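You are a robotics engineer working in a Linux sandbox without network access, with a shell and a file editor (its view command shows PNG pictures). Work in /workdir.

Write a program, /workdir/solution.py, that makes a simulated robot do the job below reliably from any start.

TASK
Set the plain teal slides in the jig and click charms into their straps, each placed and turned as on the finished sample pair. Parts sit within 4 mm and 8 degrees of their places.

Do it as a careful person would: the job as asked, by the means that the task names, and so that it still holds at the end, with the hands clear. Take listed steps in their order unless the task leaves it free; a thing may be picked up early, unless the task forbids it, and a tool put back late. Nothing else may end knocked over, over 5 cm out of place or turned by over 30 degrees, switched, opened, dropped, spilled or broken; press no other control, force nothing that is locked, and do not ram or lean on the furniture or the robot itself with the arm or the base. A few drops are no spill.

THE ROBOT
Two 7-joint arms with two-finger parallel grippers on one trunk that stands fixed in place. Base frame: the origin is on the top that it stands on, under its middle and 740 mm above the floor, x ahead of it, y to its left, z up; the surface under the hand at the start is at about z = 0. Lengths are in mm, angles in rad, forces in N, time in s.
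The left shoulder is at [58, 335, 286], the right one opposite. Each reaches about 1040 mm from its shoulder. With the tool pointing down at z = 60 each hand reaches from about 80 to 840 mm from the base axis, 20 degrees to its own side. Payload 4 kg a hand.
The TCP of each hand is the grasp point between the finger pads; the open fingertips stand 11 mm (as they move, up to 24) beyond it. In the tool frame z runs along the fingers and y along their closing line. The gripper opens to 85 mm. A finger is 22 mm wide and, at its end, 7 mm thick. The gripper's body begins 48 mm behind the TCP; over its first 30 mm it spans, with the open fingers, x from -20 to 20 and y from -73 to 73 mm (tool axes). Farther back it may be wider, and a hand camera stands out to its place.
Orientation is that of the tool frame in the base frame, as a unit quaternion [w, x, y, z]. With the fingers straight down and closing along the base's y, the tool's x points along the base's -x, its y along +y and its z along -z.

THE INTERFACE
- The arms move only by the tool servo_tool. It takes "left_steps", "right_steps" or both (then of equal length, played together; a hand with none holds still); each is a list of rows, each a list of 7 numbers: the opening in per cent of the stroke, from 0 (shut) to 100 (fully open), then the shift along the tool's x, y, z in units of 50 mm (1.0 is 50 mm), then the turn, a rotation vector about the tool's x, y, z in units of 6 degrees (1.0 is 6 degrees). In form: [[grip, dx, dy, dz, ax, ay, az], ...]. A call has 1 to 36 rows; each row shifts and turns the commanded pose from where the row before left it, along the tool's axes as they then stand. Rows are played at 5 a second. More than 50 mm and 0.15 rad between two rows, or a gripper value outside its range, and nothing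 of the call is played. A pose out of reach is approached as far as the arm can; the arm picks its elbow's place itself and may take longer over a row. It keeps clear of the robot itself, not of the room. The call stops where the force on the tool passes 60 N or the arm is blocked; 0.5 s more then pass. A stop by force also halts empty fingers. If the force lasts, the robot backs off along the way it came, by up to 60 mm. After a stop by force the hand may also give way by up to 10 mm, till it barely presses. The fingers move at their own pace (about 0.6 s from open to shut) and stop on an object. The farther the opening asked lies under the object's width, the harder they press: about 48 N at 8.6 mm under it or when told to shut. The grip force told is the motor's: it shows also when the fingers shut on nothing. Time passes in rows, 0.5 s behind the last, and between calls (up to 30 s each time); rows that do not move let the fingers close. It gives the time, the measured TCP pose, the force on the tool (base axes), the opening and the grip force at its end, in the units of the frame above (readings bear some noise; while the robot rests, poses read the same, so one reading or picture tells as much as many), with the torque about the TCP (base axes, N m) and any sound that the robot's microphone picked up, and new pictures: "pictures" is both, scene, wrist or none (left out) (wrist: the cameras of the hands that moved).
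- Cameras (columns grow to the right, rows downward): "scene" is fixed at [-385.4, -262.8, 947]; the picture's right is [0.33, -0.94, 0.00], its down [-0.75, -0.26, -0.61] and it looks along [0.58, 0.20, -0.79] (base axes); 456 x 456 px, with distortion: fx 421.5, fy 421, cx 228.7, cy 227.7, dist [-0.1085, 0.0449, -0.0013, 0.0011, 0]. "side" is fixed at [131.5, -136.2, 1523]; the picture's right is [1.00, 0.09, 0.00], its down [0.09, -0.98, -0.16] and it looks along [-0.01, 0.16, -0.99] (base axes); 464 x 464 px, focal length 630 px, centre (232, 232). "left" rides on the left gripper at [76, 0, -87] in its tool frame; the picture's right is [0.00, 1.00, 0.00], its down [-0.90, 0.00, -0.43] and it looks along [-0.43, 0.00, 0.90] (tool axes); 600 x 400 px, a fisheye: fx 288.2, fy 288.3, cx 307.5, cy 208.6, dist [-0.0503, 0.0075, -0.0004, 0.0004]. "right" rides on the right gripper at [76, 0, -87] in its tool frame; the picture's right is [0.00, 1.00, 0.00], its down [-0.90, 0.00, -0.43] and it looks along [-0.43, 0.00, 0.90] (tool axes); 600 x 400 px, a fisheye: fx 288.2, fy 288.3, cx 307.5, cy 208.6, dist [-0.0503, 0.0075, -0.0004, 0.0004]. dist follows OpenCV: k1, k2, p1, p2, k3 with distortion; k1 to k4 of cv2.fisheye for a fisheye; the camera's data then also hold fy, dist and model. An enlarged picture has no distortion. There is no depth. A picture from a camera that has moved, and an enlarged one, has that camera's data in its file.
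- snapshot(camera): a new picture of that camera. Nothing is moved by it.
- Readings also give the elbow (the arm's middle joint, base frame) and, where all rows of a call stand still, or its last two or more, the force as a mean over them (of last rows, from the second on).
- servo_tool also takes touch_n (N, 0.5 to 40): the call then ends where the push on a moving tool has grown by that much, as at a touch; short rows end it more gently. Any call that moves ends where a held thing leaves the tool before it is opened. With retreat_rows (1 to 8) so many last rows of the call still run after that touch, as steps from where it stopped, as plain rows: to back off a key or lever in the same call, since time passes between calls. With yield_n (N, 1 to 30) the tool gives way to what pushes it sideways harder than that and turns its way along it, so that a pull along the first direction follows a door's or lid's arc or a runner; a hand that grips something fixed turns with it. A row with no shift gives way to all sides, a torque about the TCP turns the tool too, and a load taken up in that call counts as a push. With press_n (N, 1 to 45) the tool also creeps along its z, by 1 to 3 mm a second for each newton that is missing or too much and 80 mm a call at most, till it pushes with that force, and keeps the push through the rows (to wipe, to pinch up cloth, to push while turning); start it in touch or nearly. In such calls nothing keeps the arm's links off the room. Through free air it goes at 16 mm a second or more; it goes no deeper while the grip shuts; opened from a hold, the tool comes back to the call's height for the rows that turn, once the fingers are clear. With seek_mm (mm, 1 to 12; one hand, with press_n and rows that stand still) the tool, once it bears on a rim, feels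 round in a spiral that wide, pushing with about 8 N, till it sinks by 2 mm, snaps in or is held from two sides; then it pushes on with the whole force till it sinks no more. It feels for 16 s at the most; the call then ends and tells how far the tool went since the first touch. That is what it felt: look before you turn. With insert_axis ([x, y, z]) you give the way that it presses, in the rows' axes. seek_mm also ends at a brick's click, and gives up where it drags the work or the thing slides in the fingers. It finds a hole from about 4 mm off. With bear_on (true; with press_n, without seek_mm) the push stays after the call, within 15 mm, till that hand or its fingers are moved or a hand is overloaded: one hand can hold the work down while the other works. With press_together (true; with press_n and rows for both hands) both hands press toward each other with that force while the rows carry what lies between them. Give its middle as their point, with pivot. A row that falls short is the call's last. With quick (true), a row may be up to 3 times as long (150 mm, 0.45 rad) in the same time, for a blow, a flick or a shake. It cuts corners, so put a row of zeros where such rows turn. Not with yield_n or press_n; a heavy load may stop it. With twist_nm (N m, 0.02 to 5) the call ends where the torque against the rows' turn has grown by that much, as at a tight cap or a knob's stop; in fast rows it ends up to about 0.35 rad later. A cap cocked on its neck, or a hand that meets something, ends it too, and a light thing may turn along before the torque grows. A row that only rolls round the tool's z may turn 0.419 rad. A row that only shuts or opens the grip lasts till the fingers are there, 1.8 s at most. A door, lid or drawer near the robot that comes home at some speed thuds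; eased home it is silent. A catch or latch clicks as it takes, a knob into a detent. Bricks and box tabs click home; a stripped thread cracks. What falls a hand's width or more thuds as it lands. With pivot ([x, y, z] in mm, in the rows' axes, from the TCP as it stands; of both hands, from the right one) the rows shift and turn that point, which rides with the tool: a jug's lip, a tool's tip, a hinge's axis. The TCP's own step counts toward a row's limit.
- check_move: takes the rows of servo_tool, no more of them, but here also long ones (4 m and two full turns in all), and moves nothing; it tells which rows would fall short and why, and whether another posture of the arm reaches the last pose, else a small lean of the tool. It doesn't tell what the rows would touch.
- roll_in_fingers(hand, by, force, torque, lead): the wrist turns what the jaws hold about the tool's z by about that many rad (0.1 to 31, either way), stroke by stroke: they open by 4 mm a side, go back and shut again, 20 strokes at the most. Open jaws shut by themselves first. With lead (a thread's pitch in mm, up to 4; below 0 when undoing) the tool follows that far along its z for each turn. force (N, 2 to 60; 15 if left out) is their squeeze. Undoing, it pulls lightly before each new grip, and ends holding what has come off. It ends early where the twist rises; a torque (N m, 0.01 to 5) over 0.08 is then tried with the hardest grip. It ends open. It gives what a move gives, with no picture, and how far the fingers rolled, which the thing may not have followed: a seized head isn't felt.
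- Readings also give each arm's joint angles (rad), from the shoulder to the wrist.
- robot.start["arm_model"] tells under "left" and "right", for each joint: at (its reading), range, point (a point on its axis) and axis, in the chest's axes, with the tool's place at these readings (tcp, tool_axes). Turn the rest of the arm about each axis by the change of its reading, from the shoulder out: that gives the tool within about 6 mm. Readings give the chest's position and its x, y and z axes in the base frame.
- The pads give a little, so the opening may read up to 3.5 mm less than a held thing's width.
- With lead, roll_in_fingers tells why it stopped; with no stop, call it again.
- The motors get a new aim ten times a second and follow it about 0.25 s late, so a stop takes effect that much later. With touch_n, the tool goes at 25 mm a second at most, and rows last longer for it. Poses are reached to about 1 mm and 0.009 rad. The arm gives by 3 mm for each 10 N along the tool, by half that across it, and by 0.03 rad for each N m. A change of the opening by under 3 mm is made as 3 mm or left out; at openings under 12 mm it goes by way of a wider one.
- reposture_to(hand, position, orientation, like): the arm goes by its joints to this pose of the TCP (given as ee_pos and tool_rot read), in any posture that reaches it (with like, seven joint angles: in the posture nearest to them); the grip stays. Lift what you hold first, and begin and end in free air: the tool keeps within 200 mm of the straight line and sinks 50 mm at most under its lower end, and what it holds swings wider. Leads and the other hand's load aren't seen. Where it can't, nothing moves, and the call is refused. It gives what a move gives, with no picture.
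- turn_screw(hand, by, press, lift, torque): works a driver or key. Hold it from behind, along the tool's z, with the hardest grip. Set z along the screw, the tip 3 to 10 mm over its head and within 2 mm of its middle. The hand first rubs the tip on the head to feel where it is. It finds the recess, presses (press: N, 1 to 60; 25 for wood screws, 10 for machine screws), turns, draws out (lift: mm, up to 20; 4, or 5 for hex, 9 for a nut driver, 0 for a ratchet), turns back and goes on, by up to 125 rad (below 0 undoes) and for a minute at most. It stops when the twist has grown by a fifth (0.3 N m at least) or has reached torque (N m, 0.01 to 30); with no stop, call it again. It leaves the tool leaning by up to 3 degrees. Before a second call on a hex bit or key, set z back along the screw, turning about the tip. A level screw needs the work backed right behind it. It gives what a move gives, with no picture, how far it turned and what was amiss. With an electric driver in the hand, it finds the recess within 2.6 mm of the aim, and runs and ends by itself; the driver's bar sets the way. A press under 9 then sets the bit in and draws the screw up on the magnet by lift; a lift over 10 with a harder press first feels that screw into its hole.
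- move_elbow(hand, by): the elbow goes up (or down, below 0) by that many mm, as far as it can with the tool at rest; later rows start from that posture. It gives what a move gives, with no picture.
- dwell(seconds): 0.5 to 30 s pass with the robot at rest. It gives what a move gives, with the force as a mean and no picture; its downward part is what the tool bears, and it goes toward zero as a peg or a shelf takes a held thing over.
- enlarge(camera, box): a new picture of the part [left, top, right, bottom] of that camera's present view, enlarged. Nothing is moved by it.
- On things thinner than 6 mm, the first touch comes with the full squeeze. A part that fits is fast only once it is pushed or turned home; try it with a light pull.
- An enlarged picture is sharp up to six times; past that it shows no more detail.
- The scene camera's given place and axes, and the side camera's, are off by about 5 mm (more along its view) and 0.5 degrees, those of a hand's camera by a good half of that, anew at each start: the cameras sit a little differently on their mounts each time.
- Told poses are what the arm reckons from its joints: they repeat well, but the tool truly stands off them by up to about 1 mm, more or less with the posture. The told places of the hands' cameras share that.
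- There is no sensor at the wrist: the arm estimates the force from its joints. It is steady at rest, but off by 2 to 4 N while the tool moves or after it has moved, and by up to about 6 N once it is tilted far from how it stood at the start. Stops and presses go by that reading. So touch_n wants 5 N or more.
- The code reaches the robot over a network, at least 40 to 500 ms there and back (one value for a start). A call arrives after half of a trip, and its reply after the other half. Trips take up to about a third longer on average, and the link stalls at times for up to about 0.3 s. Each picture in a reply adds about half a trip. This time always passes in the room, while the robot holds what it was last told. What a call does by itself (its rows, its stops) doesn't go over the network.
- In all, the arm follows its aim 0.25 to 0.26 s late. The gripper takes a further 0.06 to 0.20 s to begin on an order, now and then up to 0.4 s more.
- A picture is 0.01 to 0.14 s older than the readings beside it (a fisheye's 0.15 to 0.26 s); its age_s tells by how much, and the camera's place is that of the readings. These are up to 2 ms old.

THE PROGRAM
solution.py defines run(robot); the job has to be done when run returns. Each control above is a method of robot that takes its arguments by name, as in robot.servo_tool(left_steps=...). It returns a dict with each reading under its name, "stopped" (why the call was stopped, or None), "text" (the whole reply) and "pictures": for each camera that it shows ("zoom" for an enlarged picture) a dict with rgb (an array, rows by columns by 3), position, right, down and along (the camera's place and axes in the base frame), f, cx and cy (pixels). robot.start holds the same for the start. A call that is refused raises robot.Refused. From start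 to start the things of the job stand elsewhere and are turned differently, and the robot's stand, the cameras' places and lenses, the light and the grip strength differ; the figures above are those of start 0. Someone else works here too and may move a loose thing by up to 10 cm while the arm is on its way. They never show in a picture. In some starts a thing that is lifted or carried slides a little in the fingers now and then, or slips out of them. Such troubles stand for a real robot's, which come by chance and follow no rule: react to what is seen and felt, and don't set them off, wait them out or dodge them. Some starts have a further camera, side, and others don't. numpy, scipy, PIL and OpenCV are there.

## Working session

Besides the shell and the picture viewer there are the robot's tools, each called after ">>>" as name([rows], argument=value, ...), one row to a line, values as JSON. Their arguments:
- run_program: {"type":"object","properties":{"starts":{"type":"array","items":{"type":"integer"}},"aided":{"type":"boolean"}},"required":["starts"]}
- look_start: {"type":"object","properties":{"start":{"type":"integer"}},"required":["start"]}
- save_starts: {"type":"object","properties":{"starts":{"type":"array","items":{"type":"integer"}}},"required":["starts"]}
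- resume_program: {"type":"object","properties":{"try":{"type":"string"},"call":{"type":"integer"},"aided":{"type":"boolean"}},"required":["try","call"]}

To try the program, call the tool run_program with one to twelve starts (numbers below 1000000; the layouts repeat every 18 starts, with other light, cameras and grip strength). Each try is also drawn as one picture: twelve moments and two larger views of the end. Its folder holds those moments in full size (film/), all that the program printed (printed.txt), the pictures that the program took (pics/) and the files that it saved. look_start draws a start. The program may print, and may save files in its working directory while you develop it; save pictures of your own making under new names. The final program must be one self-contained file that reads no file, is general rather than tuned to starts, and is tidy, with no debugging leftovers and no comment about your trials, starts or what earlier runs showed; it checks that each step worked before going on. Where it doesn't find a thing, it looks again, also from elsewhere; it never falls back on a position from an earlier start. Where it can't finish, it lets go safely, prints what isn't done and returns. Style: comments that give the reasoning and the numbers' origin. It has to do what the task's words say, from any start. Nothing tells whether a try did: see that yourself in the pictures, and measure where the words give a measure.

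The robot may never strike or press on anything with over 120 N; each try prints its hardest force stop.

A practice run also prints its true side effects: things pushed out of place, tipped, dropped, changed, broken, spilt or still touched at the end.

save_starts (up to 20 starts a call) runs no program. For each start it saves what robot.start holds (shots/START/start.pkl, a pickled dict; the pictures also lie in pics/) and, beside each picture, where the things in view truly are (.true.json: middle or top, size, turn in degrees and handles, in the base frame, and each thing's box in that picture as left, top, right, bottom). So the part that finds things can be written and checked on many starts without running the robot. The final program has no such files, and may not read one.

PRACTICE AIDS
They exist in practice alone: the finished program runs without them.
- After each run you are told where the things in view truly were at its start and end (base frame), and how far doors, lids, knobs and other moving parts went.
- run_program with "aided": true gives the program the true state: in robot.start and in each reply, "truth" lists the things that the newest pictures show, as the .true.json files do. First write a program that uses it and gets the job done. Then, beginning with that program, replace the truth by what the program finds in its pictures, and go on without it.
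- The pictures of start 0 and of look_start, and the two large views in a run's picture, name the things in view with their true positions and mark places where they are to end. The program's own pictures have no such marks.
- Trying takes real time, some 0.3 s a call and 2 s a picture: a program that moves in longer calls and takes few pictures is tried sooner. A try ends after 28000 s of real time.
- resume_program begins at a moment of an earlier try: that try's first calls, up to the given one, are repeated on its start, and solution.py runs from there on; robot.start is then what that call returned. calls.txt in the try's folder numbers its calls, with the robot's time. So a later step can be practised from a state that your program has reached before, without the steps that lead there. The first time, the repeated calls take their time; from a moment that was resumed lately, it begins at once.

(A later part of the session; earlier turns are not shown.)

```bash
cd /workdir && cat dev/p1_geom.py dev/p2_parts.py dev/p3_vision.py
```

```text
import re
from collections import namedtuple
from contextlib import nullcontext, suppress
from functools import cached_property, lru_cache, reduce
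from itertools import islice, product

import cv2
import numpy as np
from numpy.lib.stride_tricks import sliding_window_view
from scipy.ndimage import gaussian_filter1d, maximum_filter1d
from scipy.spatial.transform import Rotation, Slerp

# ---------------------------------------------------------------------------------------------
# Geometry.  Lengths are in mm.  A pose is a 4 x 4 matrix; most helpers also take stacks of them.
# ---------------------------------------------------------------------------------------------

EX, EY, EZ = np.eye(3)
rad, deg = np.radians, np.degrees


def norm(v):
    return np.linalg.norm(v, axis=-1)


def unit(v):
    return v / np.maximum(norm(v), 1e-9)[..., None]


def turn(axis, angle):
    """Rotation matrices about one axis."""
    K = np.cross(np.eye(3), unit(np.asarray(axis, float)))
    a = np.asarray(angle, float)[..., None, None]
    return np.eye(3) + np.sin(a) * K + (1 - np.cos(a)) * (K @ K)


def pose_of(R=np.eye(3), p=(0, 0, 0)):
    p = np.asarray(p, float)
    T = np.zeros(np.broadcast_shapes(R.shape[:-2], p.shape[:-1]) + (4, 4))
    T[..., :3, :3], T[..., :3, 3], T[..., 3, 3] = R, p, 1
    return T


def shift(x, y, z):
    return pose_of(p=(x, y, z))


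def flat_pose(x, y, z, yaw):
    return pose_of(turn(EZ, yaw), (x, y, z))


def rot(T):
    return T[..., :3, :3]


def pos(T):
    return T[..., :3, 3]


def inv(T):
    return np.linalg.inv(T)


def carry(T, points):
    """Points (n x 3) taken from a pose's own frame to the frame that it is given in."""
    return points @ np.swapaxes(rot(T), -1, -2) + pos(T)[..., None, :]


def moved(T, by):
    return pose_of(rot(T), pos(T) + by)


def rotvec(R):
    return Rotation.from_matrix(R).as_rotvec()


def from_rotvec(v):
    return Rotation.from_rotvec(v).as_matrix()


def yaw_of(T):
    return np.arctan2(T[..., 1, 0], T[..., 0, 0])


def wrap(angle, period=2 * np.pi):
    return (angle + period / 2) % period - period / 2


def grid(*axes):
    return np.stack(np.meshgrid(*axes, indexing="ij"), -1).reshape(-1, len(axes))


def at_height(xy, z):
    return np.column_stack([xy, np.broadcast_to(z, len(xy))])


def circle(radius, centre=(0, 0), n=48):
    a = np.arange(n) * 2 * np.pi / n
    return np.column_stack([np.cos(a), np.sin(a)]) * radius + centre


def along(line, step, closed=True):
    """Evenly spaced points on a polyline, and its direction at each."""
    line = np.asarray(line, float)
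    if closed:
        line = np.vstack([line, line[:1]])
    run = np.r_[0, np.cumsum(norm(np.diff(line, axis=0)))]
    n = max(1, round(run[-1] / step))
    s = (np.arange(n) + 0.5) * run[-1] / n

    def point(at):
        return np.column_stack([np.interp(at, run, c) for c in line.T])

    return point(s), unit(point(s + step / 4) - point(s - step / 4))


def edges_of(lines, step, closed=True):
    """Several polylines as one array of rows [x, y, z, direction]."""
    return np.vstack([np.hstack(along(line, step, closed)) for line in lines])


def box_distance(points, low, high):
    """Signed distance of points from an axis-parallel box."""
    d = np.maximum(np.asarray(low) - points, points - np.asarray(high))
    return norm(np.maximum(d, 0)) + np.minimum(d.max(-1), 0)


# ---------------------------------------------------------------------------------------------
# The gripper and the parts.  Sizes are from the robot's description, or were measured on
# enlarged pictures from the hand cameras.
# ---------------------------------------------------------------------------------------------

STROKE = 85.0       # the gripper's widest opening
PAD_HALF = 11.0     # half a finger's width
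DOWN = np.diag([-1.0, 1.0, -1.0])   # fingers straight down, closing along the base's y


def fingertip(gap):
    """How far the tips stand beyond the TCP: they swing on 57.5 mm links, from 11 to 24.5 mm."""
    return np.sqrt(57.5 ** 2 - (gap / 2 - 5.5) ** 2) - 33


def gripper_boxes(gap):
    """The hand as boxes (low corner, high corner) in the tool frame; the first four are thin."""
    h, tip = gap / 2, fingertip(gap)
    finger = [((-PAD_HALF, h, tip - 37.5), (PAD_HALF, h + 7.5, tip)),     # pad
              ((-7.5, h + 6, tip - 40), (7.5, h + 13.5, tip - 6)),        # its backing
              ((-15, h + 1, tip - 60), (15, h + 33, tip - 39)),           # knuckle
              ((-20, min(h, 10), -92), (20, max(66, h + 33), -55))]       # links
    both = [box for (a, b) in finger
            for box in ((a, b), ((a[0], -b[1], a[2]), (b[0], -a[1], b[2])))]
    return np.array(both + [((-20, -42, -102), (20, 42, -48)),            # palm
                            ((-56, -17, -123), (-30, 17, -84)),           # connector
                            ((35, -15, -125), (98, 15, -83)),             # camera
                            ((30, -45, -170), (76, 45, -134))])           # wrist module


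def box_skin(low, high, step):
    axes = [np.linspace(a, b, int(np.ceil((b - a) / step)) + 1) for a, b in zip(low, high)]
    points = grid(*axes)
    return points[box_distance(points, low, high) > -1e-6]


@lru_cache(maxsize=None)
def gripper_skin(gap):
    """Rows [x, y, z, margin] on the hand: the fingers need little room, the rest gets more."""
    boxes = gripper_boxes(gap)
    fingers = np.vstack([box_skin(*box, 5.5) for box in boxes[:4]])
    body = np.vstack([box_skin(*box, 17) for box in boxes[4:]]
                     + [at_height(circle(38, n=14), z) for z in range(-102, -230, -25)])
    return np.vstack([at_height(fingers, 0), at_height(body, 4)])


def pad_edges(gap):
    """The edges of both pads that a hand's own camera sees sharply, in the tool frame."""
    h, tip, x = gap / 2, fingertip(gap), PAD_HALF
    lines = np.array([[(x, h + 1.54, tip - 36), (x, h + 1.54, tip - 6)],      # light strip, inside
                      [(x, h + 6.57, tip - 36), (x, h + 6.57, tip - 14)],     # and outside
                      [(x, h + 2, tip - 37.5), (x, h + 6, tip - 37.5)],       # its rear end
                      [(x - 1, h + 1, tip - 1.94), (x - 1, h + 6, tip - 1.94)],   # rounded tip
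                      [(-x, h, tip - 34), (-x, h, tip - 6)]])                 # far edge
    return edges_of([*lines, *(lines * (1, -1, 1))], 0.7, closed=False)


def spikes(n, outer, inner):
    """A star's outline, with one point up."""
    return circle(1, n=2 * n)[:, ::-1] * np.tile([outer, inner], n)[:, None]


HEAD = 9.0          # thickness of a charm's head
PEG = 8.0           # length of the peg under it
PEG_RADIUS = 3.0    # it tapers to 1.8 mm over its last 2 mm
EMBLEM = 0.7        # the emblem stands this far out of the face
MIDDLE = EZ * HEAD / 2


def sphere(n):
    """Evenly spread directions."""
    z, angle = np.linspace(-1, 1, 2 * n + 1)[1::2], np.arange(n) * np.pi * (3 - 5 ** 0.5)
    return at_height(np.column_stack([np.cos(angle), np.sin(angle)]) * np.sqrt(1 - z * z)[:, None], z)


SIGHTS = sphere(200)


class Outline:
    """A flat figure made of polygons, with a table of the signed distance from its border."""

    def __init__(self, pieces, half, scale, rounding=0.0):
        self.half, self.scale = half, scale     # the table's reach in mm, and its cells per mm
        cells = np.zeros((2 * half * scale + 1,) * 2, np.uint8)
        for piece in pieces:
            corners = np.round((np.array(piece) + half) * scale * 16).astype(np.int32)
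            cv2.fillPoly(cells, [corners], 1, shift=4)
        if rounding:
            disc = cv2.getStructuringElement(cv2.MORPH_ELLIPSE, (2 * round(rounding * scale) + 1,) * 2)
            cells = cv2.morphologyEx(cells, cv2.MORPH_OPEN, disc)
        inside, outside = (cv2.distanceTransform(c, cv2.DIST_L2, 0) for c in (cells, 1 - cells))
        self.table = (outside - inside) / scale

    def border(self, level=0.0):
        """The line at that distance from the border, counter-clockwise."""
        inside = (self.table < level).astype(np.uint8)
        contour = cv2.findContours(inside, cv2.RETR_EXTERNAL, cv2.CHAIN_APPROX_NONE)[0][0]
        return gaussian_filter1d(contour[::-1, 0] / self.scale - self.half, 2, 0, mode="wrap")

    def distance(self, xy):
        near = np.clip(xy, -self.half, self.half)
        cell = np.round((near + self.half) * self.scale).astype(int)
        return self.table[cell[..., 1], cell[..., 0]] + norm(xy - near)


class Shape:
    """A kind of charm.  Its frame: origin where the peg meets the head, z out of the face."""

    def __init__(self, name, pieces, emblem, symmetry, grips, rounding=0.0):
        self.name, self.symmetry, self.grips = name, symmetry, grips
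        self.figure = Outline(pieces, 16, 20, rounding)
        self.outline = self.figure.border()
        self.rim, heading = along(self.outline, 0.2)
        heading = unit(np.roll(self.rim, -1, 0) - np.roll(self.rim, 1, 0))
        self.outward = heading[:, ::-1] * (1, -1)
        self.bend = np.arccos(np.clip(np.sum(np.roll(heading, 2, 0) * np.roll(heading, -2, 0), 1),
                                      -1, 1))
        self.corners = (self.bend > 0.9) & (self.bend == maximum_filter1d(self.bend, 9, mode="wrap"))
        self.emblem = np.array(emblem)
        self.fixed_edges = np.vstack([
            edges_of([at_height(self.outline, z) for z in (0, HEAD)], 1.0),
            edges_of([at_height(self.emblem, HEAD + EMBLEM), at_height(circle(1.8), -PEG),
                      at_height(circle(PEG_RADIUS), 0)], 1.0)])
        self.skin = np.vstack([at_height(self.rim[::8], z) for z in (0, HEAD / 2, HEAD)]
                              + [at_height(circle(r, n=8), z)
                                 for r, z in ((1.8, -PEG), (PEG_RADIUS, 2 - PEG), (PEG_RADIUS, -3))]
                              + [at_height(self.emblem[::4], HEAD + EMBLEM)])

    def distance(self, points):
        """Signed distance (roughly) of points in the charm's frame from the charm."""
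        xy, z = points[..., :2], points[..., 2]
        head = np.maximum(self.figure.distance(xy), np.abs(z - HEAD / 2) - HEAD / 2)
        radius = np.interp(z, (-PEG, 2 - PEG), (1.8, PEG_RADIUS))
        return np.minimum(head, np.maximum(norm(xy) - radius, np.abs(z + PEG / 2 - 1) - PEG / 2 - 1))

    def edges_from(self, eye):
        """Creases and outlines that can be seen from a point given in the charm's frame."""
        facing = np.sum(self.outward * (eye[:2] - self.rim), 1) > 0
        upright = self.corners | ((facing != np.roll(facing, 1)) & (self.bend < 0.9))
        upright &= ~np.roll(upright, 1) & ~np.roll(upright, 2)
        walls = [(*xy, z, 0, 0, 1) for xy in self.rim[upright] for z in np.arange(1, HEAD)]
        side = np.cross(unit(eye * (1, 1, 0) + 1e-6), EZ)
        peg = edges_of([[s * 1.8 - PEG * EZ, s * PEG_RADIUS + (2 - PEG) * EZ, s * PEG_RADIUS]
                        for s in (side, -side)], 1.0, closed=False)
        e = np.vstack([self.fixed_edges, peg, np.reshape(walls, (-1, 6))])
        sight = unit(eye - e[:, :3])
        steps = np.array([0.5, 1, 1.7, 2.5, 3.5, 5, 6.5, 8, 10, 12, 14, 17, 20])
        clear = self.distance(e[:, None, :3] + sight[:, None] * steps[:, None]).min(1) > -0.17
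        return e[clear & (norm(np.cross(sight, e[:, 3:])) > 0.3)]

    @cached_property
    def looks(self):
        """For each line of sight, 80 of the edges that it shows, about the head's middle."""
        seen = [self.edges_from(200 * sight) for sight in SIGHTS]
        picks = [e[np.linspace(0, len(e) - 1, 80).astype(int)] for e in seen]
        return np.array(picks) - np.r_[MIDDLE, 0, 0, 0]

    @cached_property
    def attitudes(self):
        """All ways in which it can be turned, 15 degrees apart."""
        leans = np.array([turn(np.cross(EZ, sight), np.arccos(sight[2])) for sight in SIGHTS])
        spins = np.linspace(0, 2 * np.pi / self.symmetry, -(-24 // self.symmetry), endpoint=False)
        return (leans[:, None] @ turn(EZ, spins)).reshape(-1, 3, 3)

    def edges(self, view, pose):
        return self.edges_from(carry(inv(pose), view.eye[None])[0])


# Last come the closing lines (degrees from the charm's x) on which flat pads hold a head
# squarely, each with half the distance between the points that a pad touches there.  Where that
# is 0 the head is held between two bulges, which is less sure.
SHAPES = {shape.name: shape for shape in (
    Shape("heart", [circle(6.5, (5, 3.5)), circle(6.5, (-5, 3.5)),
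                    [(0, -11.5), (10.6, 0.4), (0, 4), (-10.6, 0.4)]],
          spikes(4, 3.7, 1.35), 1, {0: 0, 41.7: 1, 90: 5, 138.3: 1}),
    Shape("flower", [circle(7.2)] + [circle(4.35, c) for c in circle(7.25, n=6)[:, ::-1]],
          circle(4.0), 6, {30 * k: 0 if k % 2 else 3.6 for k in range(6)}),
    Shape("star", [spikes(5, 14.15, 6.98)],
          circle(3.05), 5, {18 * k: 6.8 if k % 2 else 0 for k in range(10)}, rounding=1.2),
    Shape("fish", [circle(np.array([8.95, 7.1]), (2.5, 0)), [(-11.45, 6.35), (-11.45, -6.35), (-4, 0)]],
          circle(1.9, (5.95, 1.75)), 1, {0: 1, 90: 1}))}

# A slide's frame: origin under its middle, x towards the toes.  The outline is that of the rim
# round the jig's left pocket, as rows [x, outer side, inner side]; a sole is 8.7 mm smaller.
RIM = np.array([(-116.4, 1, -1), (-114.7, 16.5, -15.5), (-110, 26.2, -25.3), (-102.5, 33.2, -32.2),
                (-88, 39.2, -38.3), (-72, 41.4, -40.5), (-44, 41.4, -39.9), (-27, 43.7, -40.8),
                (0, 47.6, -45.3), (23, 50.2, -49.4), (50, 51.1, -51.2), (75, 47.7, -49.4),
                (90, 42, -44.6), (100, 35.2, -38.8), (110, 23.5, -27.8), (114, 14, -19), (116.2, 0, -4)])
FOOT = Outline([np.vstack([RIM[:, :2], RIM[::-1, ::2]])], 125, 4)
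SOLE = -8.7
STRAP_TOP = 60.0
STRAP_ENDS = (-2.3, 68.5)
HOLES = at_height(grid((15, 51), (-15, 15)), STRAP_TOP)
HOLE_RADIUS = 3.35
# ---------------------------------------------------------------------------------------------
# Pictures
# ---------------------------------------------------------------------------------------------

def camera_pose(picture):
    axes = np.column_stack([picture[k] for k in ("right", "down", "along")])
    return pose_of(Rotation.from_matrix(axes).as_matrix(), picture["position"])


class View:
    """An enlarged (so undistorted) picture, with the pose of the camera that took it."""

    def __init__(self, picture, pose):
        self.rgb = cv2.GaussianBlur(picture["rgb"].astype(np.float32), (0, 0), 0.7)
        self.f, self.centre = picture["f"], np.array([picture["cx"], picture["cy"]]) - 0.5
        self.pose = pose

    @property
    def eye(self):
        return pos(self.pose)

    def pixel(self, points):
        local = (points - self.eye) @ rot(self.pose)
        return local[..., :2] / np.maximum(local[..., 2:], 1e-3) * self.f + self.centre

    def ray(self, pixel):
        return unit(rot(self.pose) @ np.r_[pixel - self.centre, self.f])

    def shows(self, points):
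        uv = self.pixel(points)
        return np.all((uv > 2) & (uv < np.array(self.rgb.shape[1::-1]) - 3), -1)

    def colours(self, points):
        """The picture's colours at a two-dimensional array of points."""
        uv = self.pixel(points).astype(np.float32)
        return cv2.remap(self.rgb, uv[..., 0], uv[..., 1], cv2.INTER_LINEAR,
                         borderMode=cv2.BORDER_REPLICATE)

    @cached_property
    def white(self):
        """The table's colour; in a wide view, that is most of what is light."""
        sound = self.rgb[self.rgb.max(2) < 250]     # burnt-out spots have lost their colour
        return np.median(sound[sound.min(1) >= np.percentile(sound.min(1), 60)], 0)

    def hsv(self, points):
        """Hue (-60 to 300 degrees), saturation and brightness, measured against the table."""
        rgb = self.colours(points) / self.white * self.shows(points)[..., None]
        hue, saturation, brightness = cv2.split(cv2.cvtColor(rgb.astype(np.float32), cv2.COLOR_RGB2HSV))
        return (hue + 60) % 360 - 60, saturation, brightness


class EdgeMap:
    """How near each spot of a picture is to an edge, for eight directions, in coarse cells."""

    BORDER = 12     # empty cells round it, so that shifted outlines stay inside

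    def __init__(self, view, cell):
        self.view, self.cell = view, cell       # cell: in pixels
        fine = cv2.resize(view.rgb, None, fx=3 / cell, fy=3 / cell, interpolation=cv2.INTER_AREA)
        gx, gy = (cv2.Scharr(fine, cv2.CV_32F, *d) / 16 for d in ((1, 0), (0, 1)))
        xx, xy, yy = (np.mean(a * b, 2) for a, b in ((gx, gx), (gx, gy), (gy, gy)))
        strength = np.hypot(xx - yy, 2 * xy)
        angle, strength = np.arctan2(2 * xy, xx - yy) + np.pi, strength / (strength + 9 ** 2)
        layers = []
        for k in range(8):
            layer = strength * np.maximum(np.cos(angle - k * np.pi / 4), 0) ** 2
            layer = cv2.GaussianBlur(cv2.dilate(layer, np.ones((3, 3))), (0, 0), 1.2)
            layers.append(np.pad(layer[1::3, 1::3], self.BORDER))
        self.layers = np.array(layers, np.float32)

    def match(self, points, directions, reach):
        """Slides each set of edges by up to reach cells; gives its best score and shift (px)."""
        uv = self.view.pixel(points)
        du, dv = np.moveaxis(self.view.pixel(points + directions) - uv, -1, 0)
        layer = np.round(np.arctan2(dv, du) * 8 / np.pi).astype(int) % 8
        width = 2 * reach + 1
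        windows = sliding_window_view(self.layers, (width, width), (1, 2))
        corner = np.floor((uv + 0.5) / self.cell).astype(int) + self.BORDER - reach
        u, v = np.moveaxis(np.clip(corner, 0, np.array(windows.shape[2:0:-1]) - 1), -1, 0)
        total = sum(windows[layer[:, i], v[:, i], u[:, i]] for i in range(u.shape[1]))
        total = total.reshape(len(points), -1) / u.shape[1]
        best = total.argmax(1)
        return total.max(1), (np.column_stack([best % width, best // width]) - reach) * self.cell


def meeting_point(views, pixels):
    """The point nearest to one ray from each view."""
    across = [np.eye(3) - np.outer(ray, ray) for ray in map(View.ray, views, pixels)]
    return np.linalg.solve(sum(across), sum(a @ view.eye for a, view in zip(across, views)))


def find_edges(view, points, directions, reach):
    """Looks across each expected edge for a step in colour, up to reach mm away.

    Returns the direction searched, the step's offset along it, and its contrast in grey levels.
    """
    across = unit(np.cross(points - view.eye, directions))
    pixel = np.median(norm(points - view.eye)) / view.f
    step = max(reach / 10, 0.7 * pixel)
    n = max(3, round(reach / step))
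    s = np.arange(-n - 1, n + 2) * step
    line = points[:, None] + across[:, None] * s[:, None]
    profile = sum(view.colours(line + directions[:, None] * k * step) for k in (-1.5, 0, 1.5)) / 3
    contrast = norm(profile[:, 2:] - profile[:, :-2]) / 3 ** 0.5
    peak = (contrast[:, 1:-1] >= contrast[:, :-2]) & (contrast[:, 1:-1] >= contrast[:, 2:])
    nearness = np.exp(-(s[2:-2] / (n * step)) ** 2)
    k = np.argmax(peak * contrast[:, 1:-1] / (contrast[:, 1:-1] + 15) * nearness, 1) + 1
    i = np.arange(len(points))
    a, b, c = contrast[i, k - 1], contrast[i, k], contrast[i, k + 1]
    offset = s[k + 1] + step * np.clip((c - a) / np.maximum(4 * b - 2 * a - 2 * c, 1e-6), -1, 1)
    return across, offset, b * peak[i, k - 1] * view.shows(points)


def fit_pose(edges, views, pose, reaches, doubt=(20, 1.0), prior=None):
    """Moves a pose until the thing's edges lie on those in the pictures.

    edges(view, pose) gives the edges that this view should show, in the thing's frame.  The
    search narrows by reaches (mm).  doubt is how far the prior pose may be off (mm, rad; one
    number each, or one per axis).  Returns the pose and the share of the edges that was found.
    """
    prior = pose if prior is None else prior
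    stiffness = np.r_[np.ones(3) / np.square(doubt[0]), np.ones(3) / np.square(doubt[1])]
    share = 0.0
    for reach in reaches:
        rows, offsets, weights = [], [], []
        for view in views:
            e = edges(view, pose)
            if len(e) < 4:
                continue
            points = carry(pose, e[:, :3])
            across, offset, contrast = find_edges(view, points, e[:, 3:] @ rot(pose).T, reach)
            rows.append(np.hstack([across, np.cross(points - pos(pose), across)]))
            offsets.append(offset)
            weights.append(contrast ** 2 / (contrast ** 2 + 5 ** 2))    # grain gives 1 to 3 levels
        if not rows:
            return pose, 0.0
        J, b, w0 = np.vstack(rows), np.concatenate(offsets), np.concatenate(weights)
        back = np.r_[pos(prior) - pos(pose), rotvec(rot(prior) @ rot(pose).T)]
        x = np.zeros(6)
        for scale in reach * np.array([0.8, 0.4, 0.3]):
            w = w0 / (1 + ((b - J @ x) / scale) ** 2) ** 2 / max(scale, 0.3) ** 2
            x = np.linalg.solve(J.T * w @ J + np.diag(stiffness), J.T @ (w * b) + stiffness * back)
        share = np.mean((w0 > 0.4) & (np.abs(b - J @ x) < reach / 2))
        pose = pose_of(from_rotvec(x[3:]) @ rot(pose), pos(pose) + x[:3])
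    return pose, share


def mount_error(view, gap):
    """Where a hand's camera really sits, from how it sees its own pads; and how well they fit.

    The view has the camera's told pose in the tool frame.  That is off by some millimetres, most
    of all along the line of sight.
    """
    edges, near = pad_edges(gap), EdgeMap(view, view.f / 130)
    offsets = grid(*[np.arange(-n, n + 0.1, step) for n, step in ((8, 0.8), (8, 0.8), (16, 2))])
    offsets = offsets @ rot(view.pose).T
    score = near.match(edges[::2, :3] + offsets[:, None], edges[::2, 3:], 0)[0]
    fits = [fit_pose(lambda *_: edges, [view], shift(*offset), (1, 0.6, 0.4, 0.4), (6, 0.008), np.eye(4))
            for offset in offsets[np.argsort(-score)[:12]]]
    pads, share = max(fits, key=lambda fit: fit[1])
    return inv(pads @ view.pose) @ view.pose, share


def search_flat(edges, view, centre, z):
    """Tries a thing that stands level at height z at all turns near a point; the best fit first."""
    yaws = rad(np.arange(0, 360, 3))
    poses = flat_pose(*centre[:2], z, yaws)
    e, distance = edges(view, poses[0]), norm(view.eye - centre)
    near = EdgeMap(view, 3 * view.f / distance)
    score, by = near.match(carry(poses, e[:, :3]), carry(pose_of(rot(poses)), e[:, 3:]), 8)
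    fits = []
    for _ in range(4):
        i = np.argmax(score)
        ray = view.ray(view.pixel(centre) + by[i])
        pose = moved(poses[i], view.eye + ray * (centre - view.eye)[2] / ray[2] - centre)
        fits.append(fit_pose(edges, [view], pose, (6, 4, 2.5, 1.5, 1.5), ((20, 20, 0.01), (1e-4, 1e-4, 0.2))))
        score[np.abs(wrap(yaws - yaws[i])) < rad(12)] = 0
    return sorted(fits, key=lambda fit: -fit[1])


def search_charm(shape, views, centre, upright=False):
    """Tries a shape in all attitudes within 8 mm of a point; gives the likeliest fits."""
    R, total, spots = shape.attitudes, 0, []
    if upright:
        R = turn(EZ, rad(np.arange(0, 360, 10)))
    for view in views:
        e = shape.looks[np.argmax((view.eye - centre) @ R @ SIGHTS.T, 1)]
        near = EdgeMap(view, view.f / norm(view.eye - centre))
        score, by = near.match(carry(pose_of(R, centre), e[..., :3]), carry(pose_of(R), e[..., 3:]), 8)
        total, spots = total + score, spots + [by + view.pixel(centre)]
    fits = []
    for _ in range(2 if upright else 8):
        i = np.argmax(total)
        pose = pose_of(R[i], meeting_point(views, [spot[i] for spot in spots]) - R[i] @ MIDDLE)
        fits.append(fit_pose(shape.edges, views, pose, (2.5, 1.5, 1, 0.6)))
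        total[np.einsum("nij,ij->n", R, R[i]) > 1 + 2 * np.cos(rad(25))] = 0
    return fits
```

```bash
cd /workdir && cat dev/p4_motion.py dev/p5_things.py
```

```text
# ---------------------------------------------------------------------------------------------
# The room and the arms.  The robot keeps clear of itself but not of the room, and it falls short
# without a word at a joint's limit, so every move is first tried on a model.
# ---------------------------------------------------------------------------------------------

class Trouble(Exception):
    """A step did not work."""


class Solid:
    """Something to keep clear of: a box in its own frame, unless distance is overridden."""

    def __init__(self, pose, low, high):
        self.pose, self.low, self.high = pose, np.array(low, float), np.array(high, float)

    def distance(self, points):
        return box_distance(points, self.low, self.high)

    def distance_to(self, points, far=60.0):
        """Distance of base-frame points; the box will do for those that are far off."""
        local = (points - pos(self.pose)) @ rot(self.pose)
        d = np.maximum(self.low - local, local - self.high).max(-1)
        near = d < far
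        d[near] = self.distance(local[near])
        return d


class Rod(Solid):
    """An upright or leaning cylinder between two points."""

    def __init__(self, start, end, radius):
        axis = np.subtract(end, start, dtype=float)
        lean = turn(np.cross(EZ, axis) + 1e-6 * EX, np.arccos(unit(axis)[2]))
        super().__init__(pose_of(lean, start), (-radius, -radius, 0), (radius, radius, norm(axis)))

    def distance(self, points):
        radial = np.column_stack([norm(points[:, :2]), np.zeros(len(points)), points[:, 2]])
        return box_distance(radial, self.low, self.high)


class Room:
    """All that stands on the table, whose top is at z = 0.

    What has not been looked at may be in the way: outside the rectangle round the things that were
    found the hands keep above other work, and the arms keep inside a fence, short of any wall.
    """

    OTHER_WORK = 100.0      # a little over the sign, the tallest thing of this job
    BORDER = 60.0           # room taken to be free round what was found
    PLENTY = 50.0           # more room than this is not reckoned

    def __init__(self):
        self.solids = [Rod((0, 0, 0), (0, 0, 48), 56), Rod((0, 0, 0), (0, 0, 105), 42),    # post,
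                       Solid(np.eye(4), (-115, -32, 70), (78, 32, 107)),                   # bracket
                       Rod((-6, 0, 100), (-144, 0, 731), 34)]                              # and mast
        self.floor = np.array([[1e4, 1e4], [-1e4, -1e4]])       # low and high corner
        self.fence = np.array([[-300.0, -480], [500, 480]])     # the robot's own place

    @staticmethod
    def widen(corners, points):
        corners[:] = (np.minimum(corners[0], points[:, :2].min(0) - Room.BORDER),
                      np.maximum(corners[1], points[:, :2].max(0) + Room.BORDER))

    def add(self, solid):
        self.solids.append(solid)
        for corners in (self.floor, self.fence):
            self.widen(corners, carry(solid.pose, grid(*zip(solid.low, solid.high))))
        return solid

    def distance(self, points, without=(), far=PLENTY):
        """Distance of points from the nearest solid."""
        flat = points.reshape(-1, 3)
        d, middle = np.full(len(flat), far), flat.mean(0, keepdims=True)
        reach = norm(flat - middle).max() + far
        for solid in self.solids:
            if solid not in without and solid.distance_to(middle, reach) < reach:
                d = np.minimum(d, solid.distance_to(flat, far))
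        return d.reshape(points.shape[:-1])

    def clearance(self, balls, without=()):
        """The least room round each set of balls; a ball is [x, y, z, radius]."""
        x, y, z, radius = np.moveaxis(balls, -1, 0)
        floor, fence = (reduce(np.minimum, (x - low[0], high[0] - x, y - low[1], high[1] - y))
                        for low, high in (self.floor, self.fence))
        solids = self.distance(balls[..., :3], without, self.PLENTY + radius.max())
        return (reduce(np.minimum, (z, fence, np.maximum(floor, z - self.OTHER_WORK), solids)) - radius).min(-1)


def carry_balls(T, balls):
    points = carry(T, balls[:, :3])
    return np.concatenate([points, np.broadcast_to(balls[:, 3:], points.shape[:-1] + (1,))], -1)


def gripper_distance(points, gap):
    """Distance of points in a tool's frame from its hand."""
    return np.min([Rod((0, 0, -230), (0, 0, -102), 40).distance_to(points)]
                  + [box_distance(points, *box) for box in gripper_boxes(gap)], 0)


def euler_zyz(M):
    return (np.arctan2(M[:, 1, 2], M[:, 0, 2]), np.arccos(np.clip(M[:, 2, 2], -1, 1)),
            np.arctan2(M[:, 2, 1], -M[:, 2, 0]))


class Arm:
    """Kinematics of a ball-hinge-ball arm that points straight up when all joints read zero."""

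    def __init__(self, model, chest):
        self.at = np.array(model["at"])
        self.low, self.high = np.transpose(model["range"])
        self.axis = unit(np.array(model["axis"]) @ rot(chest).T)
        self.point = carry(chest, np.array(model["point"]))
        axes = Rotation.from_matrix(np.transpose(model["tool_axes"])).as_matrix()
        self.tool = chest @ pose_of(axes, model["tcp"])
        tool, axis, point = (x[0] for x in self.forward(np.zeros((1, 7))))
        self.upright, self.sign = rot(tool), np.sign(axis[range(7), [2, 1, 2, 1, 2, 1, 2]])
        self.shoulder = np.r_[point[0, :2], point[1, 2]]
        self.upper, self.fore, self.wrist = np.diff([*point[1::2, 2], tool[2, 3]])

    def forward(self, q):
        """For rows of joint angles: the tool's pose, the joints' axes and points on these."""
        R, t, axes, points = np.tile(np.eye(3), (len(q), 1, 1)), 0, [], []
        for i in range(7):
            axes.append(R @ self.axis[i])
            points.append(R @ self.point[i] + t)
            R = R @ turn(self.axis[i], q[:, i] - self.at[i])
            t = points[-1] - R @ self.point[i]
        return pose_of(R, t) @ self.tool, np.stack(axes, 1), np.stack(points, 1)

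    def settle(self, q, goals, steps):
        """Goes to the goals by the least joint motion, as the robot does between two rows.

        Also returns how far (rad) the joints then are from their limits; -1 if out of reach.
        """
        for _ in range(steps):
            tool, axes, points = self.forward(q)
            error = np.hstack([(pos(goals) - pos(tool)) / 300, rotvec(rot(goals) @ rot(inv(tool)))])
            J = np.concatenate([np.cross(axes, pos(tool)[:, None] - points) / 300, axes], 2)
            damped = np.swapaxes(J, 1, 2) @ J + 1e-4 * np.eye(6)
            q = q + (J @ np.linalg.solve(damped, error[..., None]))[..., 0]
        return q, np.where(np.abs(error).max(1) < 3e-3, self.slack(q), -1)

    def slack(self, q):
        # Near the elbow's stretch the arm is weak and inexact, so that counts as a limit too.
        return np.minimum(np.minimum(q - self.low, self.high - q).min(1), np.abs(q[:, 3]) - 0.3)

    def posture(self, goals, swivel):
        """Joint angles with the elbow swung by swivel from its highest place, and their slack."""
        span = pos(goals) - goals[:, :3, 2] * self.wrist - self.shoulder
        d, u = norm(span), unit(span)
        up = unit(EZ - u * u[:, 2:])
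        swivel = np.reshape(swivel, (-1, 1))
        out = up * np.cos(swivel) + np.cross(u, up) * np.sin(swivel)
        a, b = self.upper, self.fore
        rise = np.arccos(np.clip((a * a + d * d - b * b) / (2 * a * d), -1, 0.999))[:, None]
        bend = np.arccos(np.clip((d * d - a * a - b * b) / (2 * a * b), -1, 0.999))
        z, y = u * np.cos(rise) + out * np.sin(rise), np.cross(out, u)
        upper = np.stack([np.cross(y, z), y, z], 2)
        wrist = np.swapaxes(upper @ turn(EY, bend), 1, 2) @ rot(goals) @ self.upright.T
        q = np.column_stack([*euler_zyz(upper), bend, *euler_zyz(wrist)]) * self.sign
        for i in (0, 4):    # each ball joint has two solutions: take the less twisted one
            twisted = np.abs(q[:, 2 if i == 0 else 4]) > np.pi / 2
            q[twisted, i:i + 3] = q[twisted, i:i + 3] * (1, -1, 1) + (np.pi, 0, np.pi)
        q, slack = self.settle(q, goals, 5)
        return wrap(q), np.where(slack == -1, -1, self.slack(wrap(q)))

    def follow(self, q, path):
        """The postures that the arm will take along a path, or None if it can't keep to it."""
        postures = [q]
        for goal in path:
            q, slack = self.settle(postures[-1][None], goal[None], 4)
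            if slack[0] < min(0.04, self.slack(postures[0][None])[0] - 0.005):
                return None
            postures.append(q[0])
        return np.array(postures[1:])

    def joints(self, q):
        """Where the shoulder, elbow, wrist and flange are."""
        tool, axes, _ = self.forward(q)
        elbow = self.shoulder + axes[:, 2] * self.sign[2] * self.upper
        wrist, flange = (pos(tool) - tool[:, :3, 2] * back for back in (self.wrist, 190))
        return np.stack([np.broadcast_to(self.shoulder, elbow.shape), elbow, wrist, flange], 1)

    def links(self, q):
        """Balls that cover the arm down to its flange; the links are about 100 mm thick."""
        joints = self.joints(q)
        s = np.linspace(0, 1, 8)[:, None, None, None]
        centres = np.swapaxes(joints[:, :-1] * (1 - s) + joints[:, 1:] * s, 0, 1)
        radii = np.broadcast_to(np.array([[60], [52], [48]]), centres.shape[:-1] + (1,))
        return np.concatenate([centres, radii], -1).reshape(len(q), -1, 4)


def between(start, goal, s):
    swing = from_rotvec(s * rotvec(rot(goal) @ rot(start).T))
    return pose_of(swing @ rot(start), pos(start) + s * (pos(goal) - pos(start)))


def straight(start, goal, step):
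    """Poses along a straight line, one per row; rows may take 50 mm and 0.15 rad at the most."""
    off = inv(start) @ goal
    n = max(1, int(np.ceil(max(norm(pos(off)) / step, norm(rotvec(rot(off))) / 0.1))))
    return between(start, goal, np.arange(1, n + 1)[:, None] / n)


def spaced(poses, step, twist):
    """A curved path cut into even rows."""
    swing = norm(rotvec(rot(poses[1:]) @ rot(inv(poses[:-1]))))
    run = np.r_[0, np.cumsum(np.maximum(norm(np.diff(pos(poses), axis=0)) / step, swing / twist) + 1e-6)]
    s = np.linspace(0, run[-1], int(np.ceil(run[-1])) + 1)[1:]
    places = np.column_stack([np.interp(s, run, c) for c in pos(poses).T])
    return pose_of(Slerp(run, Rotation.from_matrix(rot(poses)))(s).as_matrix(), places)


class Link:
    """The robot, its newest readings, and the number of snaps that it has heard."""

    def __init__(self, robot):
        self.robot, self.state, self.snaps = robot, dict(robot.start), 0

    def call(self, control, **arguments):
        try:
            reply = getattr(self.robot, control)(**arguments)
        except self.robot.Refused as refusal:
            raise Trouble(f"{control} was refused: {refusal}") from None
        self.state.update(reply)
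        self.snaps += bool(re.search(r"heard:.*(snap|click)", reply["text"]))
        return reply


class Hand(Solid):
    """One arm with its gripper and camera."""

    SWIVELS = rad([0, 30, -30, 60, -60])

    def __init__(self, link, room, name):
        self.link, self.room, self.name = link, room, name
        start = link.state
        chest = pose_of(Rotation.from_matrix(np.transpose(start["chest axes"])).as_matrix(),
                        start["chest position"])
        self.arm = Arm(start["arm_model"][name], chest)
        self.foot = Rod(self.arm.shoulder * (1, 1, 0), self.arm.shoulder + 45 * EZ, 47)
        self.berth = self.arm.shoulder + (400, 0, 330)      # the other arm can pass under it there
        self.low, self.high = np.full(3, -1200), np.full(3, 1200)
        self.aim, self.opening = self.pose, STROKE      # as last commanded
        self.load, self.grasp = None, None      # what it holds, and that thing's pose in the tool
        self.lens = link.call("snapshot", camera=name)["pictures"][name]
        self.mount = inv(self.pose) @ camera_pose(self.lens)
        self.mount_error = np.eye(4)
        room.solids += [self, self.foot]
        room.widen(room.fence, np.vstack([carry(self.pose, gripper_skin(STROKE)[:, :3]),
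                                          *(self.arm.joints(self.q[None])[0] + y * EY for y in (-30, 30))]))

    def read(self, what):
        return np.array(self.link.state[f"{self.name}_{what}"], float)

    @property
    def pose(self):
        return pose_of(Rotation.from_quat(np.roll(self.read("tool_rot"), -1)).as_matrix(),
                       self.read("ee_pos"))

    @property
    def q(self):
        return self.read("joint angles")

    @property
    def gap(self):
        return float(self.read("finger_gap"))

    def distance(self, points):
        d = gripper_distance(points, self.gap)
        for *centre, radius in carry_balls(inv(self.pose), self.arm.links(self.q[None])[0]):
            d = np.minimum(d, norm(points - centre) - radius)
        return d

    # ---- trying a move on the model

    def clearance(self, poses, without=()):
        """Room round the hand and its load at each of these poses."""
        balls = gripper_skin(round(self.gap))
        if self.load and self.load not in without:
            balls = np.vstack([balls, at_height(carry(self.grasp, self.load.skin), 0)])
        return self.room.clearance(carry_balls(poses, balls), (self, self.load, *without))

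    def arm_clearance(self, postures, without=()):
        return self.room.clearance(self.arm.links(postures), (self, self.foot, self.load, *without))

    def postures(self, goals, slack=0.12, without=()):
        """For each goal a posture that reaches it clear of the room, and how far its elbow is
        swung aside (infinite where there is none)."""
        q, swung = np.zeros((len(goals), 7)), np.full(len(goals), np.inf)
        for swivel in self.SWIVELS:
            wanted = np.flatnonzero(np.isinf(swung))
            if len(wanted):
                found, free = self.arm.posture(goals[wanted], swivel)
                good = (free > slack) & (self.arm_clearance(found, without) > 10)
                q[wanted[good]], swung[wanted[good]] = found[good], abs(swivel)
        return q, swung

    def rows(self, path):
        """A path as rows for servo_tool: steps from the commanded pose, in the tool's own axes."""
        poses = np.concatenate([[self.aim], path])
        steps = inv(poses[:-1]) @ poses[1:]
        return np.column_stack([np.full(len(path), 100 * self.opening / STROKE),
                                pos(steps) / 50, deg(rotvec(rot(steps))) / 6]).tolist()

    def can_follow(self, path):
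        postures = self.arm.follow(self.q, path)
        least = min(0, self.arm_clearance(self.q[None])[0] - 1)
        if postures is None or self.arm_clearance(postures).min() < least:
            return False
        rows = self.rows(path[::-(len(path) // 36 + 1)][::-1])
        return "fall short" not in self.link.call("check_move", **{f"{self.name}_steps": rows})["text"]

    def route(self, goal, posture):
        """A free path to a pose, as low as may be, or None.

        The tool turns as it would if the joints went evenly to the given posture, so that none
        of them is asked to pass its limit.  Near either end it may follow its own axis.
        """
        start, s = self.aim, np.linspace(0, 1, 21)[:, None]
        swing = self.arm.forward(self.q + s * (posture - self.q))[0]
        swing[0], swing[-1] = start, goal
        margin = min(12, self.clearance(np.array([start, goal])).min() - 1)
        for back, floor in product((0, 70), (0, 60, 90, 130, 180, 260, 340)):
            ends = swing @ shift(0, 0, -back)
            for places in (pos(ends[0]) + s * (pos(ends[-1]) - pos(ends[0])), pos(ends)):
                lifted = pose_of(rot(swing), np.maximum(places, (-np.inf, -np.inf, floor)))
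                poses = np.concatenate([[start, ends[0]], lifted, [ends[-1], goal]])
                path = spaced(poses, 40, 0.125)
                if self.clearance(spaced(poses, 20, 0.1)).min() > margin and self.can_follow(path):
                    return path
        return None

    # ---- moving

    def play(self, path, rest=0, **options):
        """Takes the tool through poses, one per row, and returns why it stopped, if it did.

        Rows count from the commanded pose, which isn't told.  The tool comes to rest about half
        a millimetre beside it, differently each time, so one reading corrects it only in part.
        """
        rows = self.rows([*path, *[path[-1]] * rest])
        for first in range(0, len(rows), 36):
            steps = {f"{self.name}_steps": rows[first:first + 36]}
            stopped = self.link.call("servo_tool", **steps, **options)["stopped"]
            if stopped:
                break
        if stopped or "press_n" in options or self.error(path[-1]) > 3:
            self.aim = self.pose
        elif not np.allclose(path[-1], self.aim):
            self.aim = between(path[-1], self.pose, 0.3)
        if self.load:
            self.load.pose = self.pose @ self.grasp
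        return stopped

    def error(self, goal):
        """How far off a pose the tool is, in mm; a turn counts as at 50 mm from its axis."""
        off = inv(goal) @ self.pose
        return max(norm(pos(off)), 50 * norm(rotvec(rot(off))))

    def go_straight(self, goal, step=20.0):
        """A short move through free air."""
        stopped = self.play(straight(self.aim, goal, step), rest=1)
        if stopped or self.error(goal) > 3:
            raise Trouble(f"the {self.name} hand fell short ({stopped})")

    def feel_to(self, goal):
        """A slow move that ends at a touch; returns how far short of the goal that was.

        8 N is twice the error of the force reading on the move.
        """
        self.play(straight(self.aim, goal, 3), rest=1, touch_n=8)
        return self.error(goal)

    def set_opening(self, opening):
        self.opening = float(np.clip(opening, 0, STROKE))
        self.play(self.aim[None], rest=3)

    def let_go(self, opening):
        self.load = None
        self.set_opening(opening)

    def raise_elbow(self):
        """Turning the tool makes the elbow drift aside; this brings it back on top."""
        top = self.arm.posture(self.pose[None], 0)[0]
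        drop = np.diff(self.arm.joints(np.vstack([self.q, top]))[:, 1, 2])[0]
        if drop > 12 and self.arm_clearance(top)[0] > 10:
            self.link.call("move_elbow", hand=self.name, by=float(drop))
            self.aim = self.pose

    def travel(self, goal):
        """Goes to a pose in free air."""
        (posture,), (swung,) = self.postures(goal[None], 0.05)
        if np.isinf(swung):
            raise Trouble(f"the {self.name} hand can't reach a pose")
        path = self.route(goal, posture)
        if path is None:
            self.raise_elbow()
            path = self.route(goal, posture)
        if path is None:
            raise Trouble(f"the {self.name} hand finds no way")
        stopped = self.play(path, rest=1)
        if stopped or self.error(goal) > 6:
            raise Trouble(f"the {self.name} hand did not get there ({stopped})")
        if swung == 0:
            self.raise_elbow()

    @property
    def parked(self):
        return norm(pos(self.pose) - self.berth) < 20

    def park(self):
        if self.parked:
            return
        goals = pose_of(turn(EY, rad(-45)) @ DOWN @ turn(EZ, np.arange(8) * np.pi / 4), self.berth)
        q = self.arm.posture(goals, 0)[0]
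        for i in np.argsort(np.abs(q - self.q).sum(1) + 0.5 * np.abs(q[:, 6]))[:3]:
            with suppress(Trouble):
                self.travel(goals[i])
                break
        else:   # Moving by the joints always finds a way, but it sags and swings: begin high.
            self.go_straight(moved(self.pose, EZ * max(0, 300 - pos(self.pose)[2])))
        if np.abs(q[i] - self.q).max() > 0.3:
            turned = np.roll(Rotation.from_matrix(rot(goals[i])).as_quat(), 1)
            self.link.call("reposture_to", hand=self.name, position=self.berth.tolist(),
                           orientation=turned.tolist(), like=q[i].tolist())
            self.aim = self.pose

    # ---- seeing

    def enlarge(self, point, radius):
        """An enlarged picture of a ball that is given in the tool frame."""
        local = carry(inv(self.mount), point[None])[0]
        angle = np.arctan2(norm(local[:2]), local[2])
        bent = angle * np.polyval([*self.lens["dist"][::-1], 1], angle ** 2)
        centre = unit(local[:2]) * bent * self.lens["f"] + (self.lens["cx"], self.lens["cy"])
        half = max(8, self.lens["f"] * np.arctan(radius / norm(local)))
        size = np.array(self.lens["rgb"].shape[1::-1])
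        box = np.r_[np.clip(centre - half, 0, size - 16), np.clip(centre + half, 16, size)]
        return self.link.call("enlarge", camera=self.name,
                              box=[int(x) for x in box])["pictures"]["zoom"]

    def look(self, point, radius):
        picture = self.enlarge(carry(inv(self.pose), point[None])[0], radius)
        return View(picture, camera_pose(picture) @ self.mount_error)

    def viewpoints(self, point, radius, distance, others=()):
        """Tool poses that show a ball from that distance, the handiest first.

        They look from at least 27 degrees beside the other views, and keep the hand above whatever
        has not been found yet.  The fingers begin 14 degrees
        under the picture's middle, and the picture ends 36 degrees above it.
        """
        half = deg(np.arctan(radius / distance))
        offs = rad([-10] if half > 15 else [half - 31, -8, 16 - half])
        rays = turn(EX, -offs) @ EZ @ rot(self.mount).T
        leans = [np.eye(3)] + [turn((*axis, 0), rad(lean)) for lean in (20, 40) for axis in circle(1, n=8)]
        yaws = turn(EZ, yaw_of(self.pose @ pose_of(DOWN)) + np.arange(12) * np.pi / 6)
        R = np.repeat((np.array(leans)[:, None] @ yaws @ DOWN).reshape(-1, 3, 3), len(rays), 0)
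        sight = (R @ np.resize(rays, (len(R), 3))[..., None])[..., 0]
        poses = pose_of(R, point - sight * distance - R @ pos(self.mount))
        q, swung = self.postures(poses, 0.2)
        cost = 0.5 * np.abs(q - self.q).sum(1) + 3 * swung + 3 * np.arccos(-sight[:, 2])
        cost[carry(poses, gripper_boxes(STROKE)[:, 1])[..., 2].min(1) < Room.OTHER_WORK] = np.inf
        for view in others:
            cost[sight @ unit(point - view.eye) > np.cos(rad(27))] = np.inf
        for i in np.argsort(cost)[:np.isfinite(cost).sum()]:
            line = point - sight[i] * np.arange(radius + 20, distance, 12.0)[:, None]
            skin = carry_balls(poses[i], gripper_skin(STROKE))
            if (self.room.distance(line, (self,)).min() > 12 and self.clearance(poses[i]) > 13
                    and skin[:, 2].min() > Room.OTHER_WORK):
                yield poses[i]

    def inspect(self, point, radius, distance, others=()):
        """Goes where a ball can be seen, and takes an enlarged picture of it."""
        if self.opening < STROKE and not self.load:
            self.set_opening(STROKE)
        for farther in (1, 1.35):
            for pose in islice(self.viewpoints(point, radius, distance * farther, others), 3):
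                with suppress(Trouble):
                    self.travel(pose)
                    return self.look(point, radius)
        raise Trouble(f"the {self.name} hand finds no place to look from")

    def calibrate(self):
        """Finds where the camera really sits; at their stop the pads' distance is known best."""
        if self.gap < STROKE - 1:
            self.set_opening(STROKE)
        picture = self.enlarge(np.array([5, 0, -6.0]), 56)
        error, share = mount_error(View(picture, inv(self.pose) @ camera_pose(picture)), STROKE)
        if share > 0.85:
            self.mount_error = error
        return share > 0.85


# ---------------------------------------------------------------------------------------------
# The things of the job: their bulk, and the edges that they show
# ---------------------------------------------------------------------------------------------

MAT = 3.0       # thickness of the mat under the sample pair


def rectangle(x, y):
    return np.array([(x, y), (-x, y), (-x, -y), (x, -y)])


def rings(centres, radius):
    return edges_of([at_height(circle(radius), 0) + centre for centre in centres], 0.8)


class Charm(Solid):
    def __init__(self, shape, pose):
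        super().__init__(pose, (-13, -13, -PEG), (13, 13, HEAD + EMBLEM))
        self.shape, self.skin = shape, shape.skin
        self.distance, self.edges = shape.distance, shape.edges
        self.name = f"{shape.name} charm"


class Slide(Solid):
    FEET = {1: "LEFT", -1: "RIGHT"}     # by side: the sign of y in the jig's frame
    FOOTBED, LIP = 21.0, 28.0

    def __init__(self, pose, side=1):
        super().__init__(pose, (-108, -44, 0), (108, 44, STRAP_TOP))
        self.side, self.name = side, f"{self.FEET[side].lower()} slide"
        self.squash = 1.0       # a grip shortens it by this factor, about the strap's middle
        self.sole, heading = along(FOOT.border(SOLE) * (1, side), 3)
        self.outward = unit(heading[:, ::-1] * (side, -side))
        self.skin = np.vstack([at_height(self.sole[::4], z) for z in (0, self.LIP)])
        self.strap = np.vstack([rings(HOLES, HOLE_RADIUS),
                                edges_of([at_height([(x, -28), (x, 28)], STRAP_TOP)
                                          for x in STRAP_ENDS], 2, closed=False)])

    def distance(self, points):
        inward = FOOT.distance(points[:, :2] * (1, self.side)) - SOLE
        top = np.where(inward < -12, self.FOOTBED, self.LIP)
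        strap = box_distance(points, (STRAP_ENDS[0], -44, 0), (STRAP_ENDS[1], 44, STRAP_TOP))
        return np.minimum(np.maximum(inward, points[:, 2] - top), strap)

    def edges(self, view, pose):
        """The sole's outline is its rounded lip, or its foot where the wall faces the camera."""
        eye = carry(inv(pose), view.eye[None])[0]
        facing = np.sum(self.outward * (eye[:2] - self.sole), 1) > 0
        sole = np.column_stack([self.sole, np.where(facing, 5, 23),
                                at_height(self.outward[:, ::-1] * (-1, 1), 0)])
        x_at_strap = sole[:, 0] + (eye[0] - sole[:, 0]) * (STRAP_TOP - sole[:, 2]) / (eye[2] - sole[:, 2])
        spans = np.sort([sole[:, 0], x_at_strap], 0)
        e = np.vstack([self.strap, sole[(spans[1] < STRAP_ENDS[0] - 5) | (spans[0] > STRAP_ENDS[1] + 5)]])
        e[:, 0] += (1 - self.squash) * (np.mean(STRAP_ENDS) - e[:, 0])
        return e

    def read_foot(self, view):
        """The side, from the word printed across the heel (32 by 8 mm); None if there is none."""
        place = at_height(grid(np.arange(-74, -91, -0.25), np.arange(21, -21, -0.25)), self.FOOTBED)
        ink = -view.colours(carry(self.pose, place).reshape(68, -1, 3))[..., 1]
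        ink -= cv2.GaussianBlur(ink, (0, 0), 10)

        def likeness(word):
            letters = cv2.putText(np.zeros((120, 400), np.uint8), word, (10, 90), 0, 3, 255, 11)
            x, y, w, h = cv2.boundingRect(letters)
            letters = cv2.resize(letters[y:y + h, x:x + w], (128, 32), interpolation=cv2.INTER_AREA)
            return cv2.matchTemplate(ink, letters.astype(np.float32), cv2.TM_CCOEFF_NORMED).max()

        # The right word gives about 0.8, the other one less than 0.3.
        return next((side for side, word in self.FEET.items() if likeness(word) > 0.55), None)


class Jig(Solid):
    """A 9 mm board with a 5 mm rim round each pocket; x towards the toes."""

    TOP, RIM_TOP, RIM_WIDTH, POCKET = 9.0, 14.0, 7.0, 53.0

    def __init__(self, pose):
        super().__init__(pose, (-122, -120, 0), (122, 120, self.RIM_TOP))

    def rims(self, level):
        return [at_height((FOOT.border(level) + (0, self.POCKET)) * (1, side), self.RIM_TOP - 1)
                for side in Slide.FEET]

    def edges(self, *_):
        """The edges are bevelled, so they show a little inside the bulk."""
        return edges_of([at_height(rectangle(121.3, 119.3), self.TOP), *self.rims(-0.7), *self.rims(-7.3)], 4)

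    def pocket(self, side):
        return self.pose @ shift(0, side * self.POCKET, self.TOP)

    def distance(self, points):
        xy = np.column_stack([points[:, 0], np.abs(points[:, 1]) - self.POCKET])
        rim = np.abs(FOOT.distance(xy) + self.RIM_WIDTH / 2) - self.RIM_WIDTH / 2
        return np.minimum(box_distance(points, self.low, (*self.high[:2], self.TOP)),
                          np.maximum(rim, points[:, 2] - self.RIM_TOP))


class Rack(Solid):
    """A block with ten holes, in which a charm stands upright."""

    TOP = 14.0
    HOLES = at_height(grid(np.arange(-100, 101, 50), (-25, 25)), TOP)

    def __init__(self, pose):
        super().__init__(pose, (-128, -55, 0), (128, 55, self.TOP))

    def edges(self, *_):
        return np.vstack([edges_of([at_height(rectangle(*self.high[:2]), self.TOP)], 4),
                          rings(self.HOLES, 3.6)])


class Sign(Solid):
    """A tent card.  Only its red word stands out, so this covers it facing either way."""

    def __init__(self, pose):
        super().__init__(pose, (-86, -52, 0), (86, 52, 95))

    def distance(self, points):
        slope = 0.94 * (np.abs(points[:, 1]) - self.high[1]) + 0.34 * points[:, 2]
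        return np.maximum(super().distance(points), slope)
```

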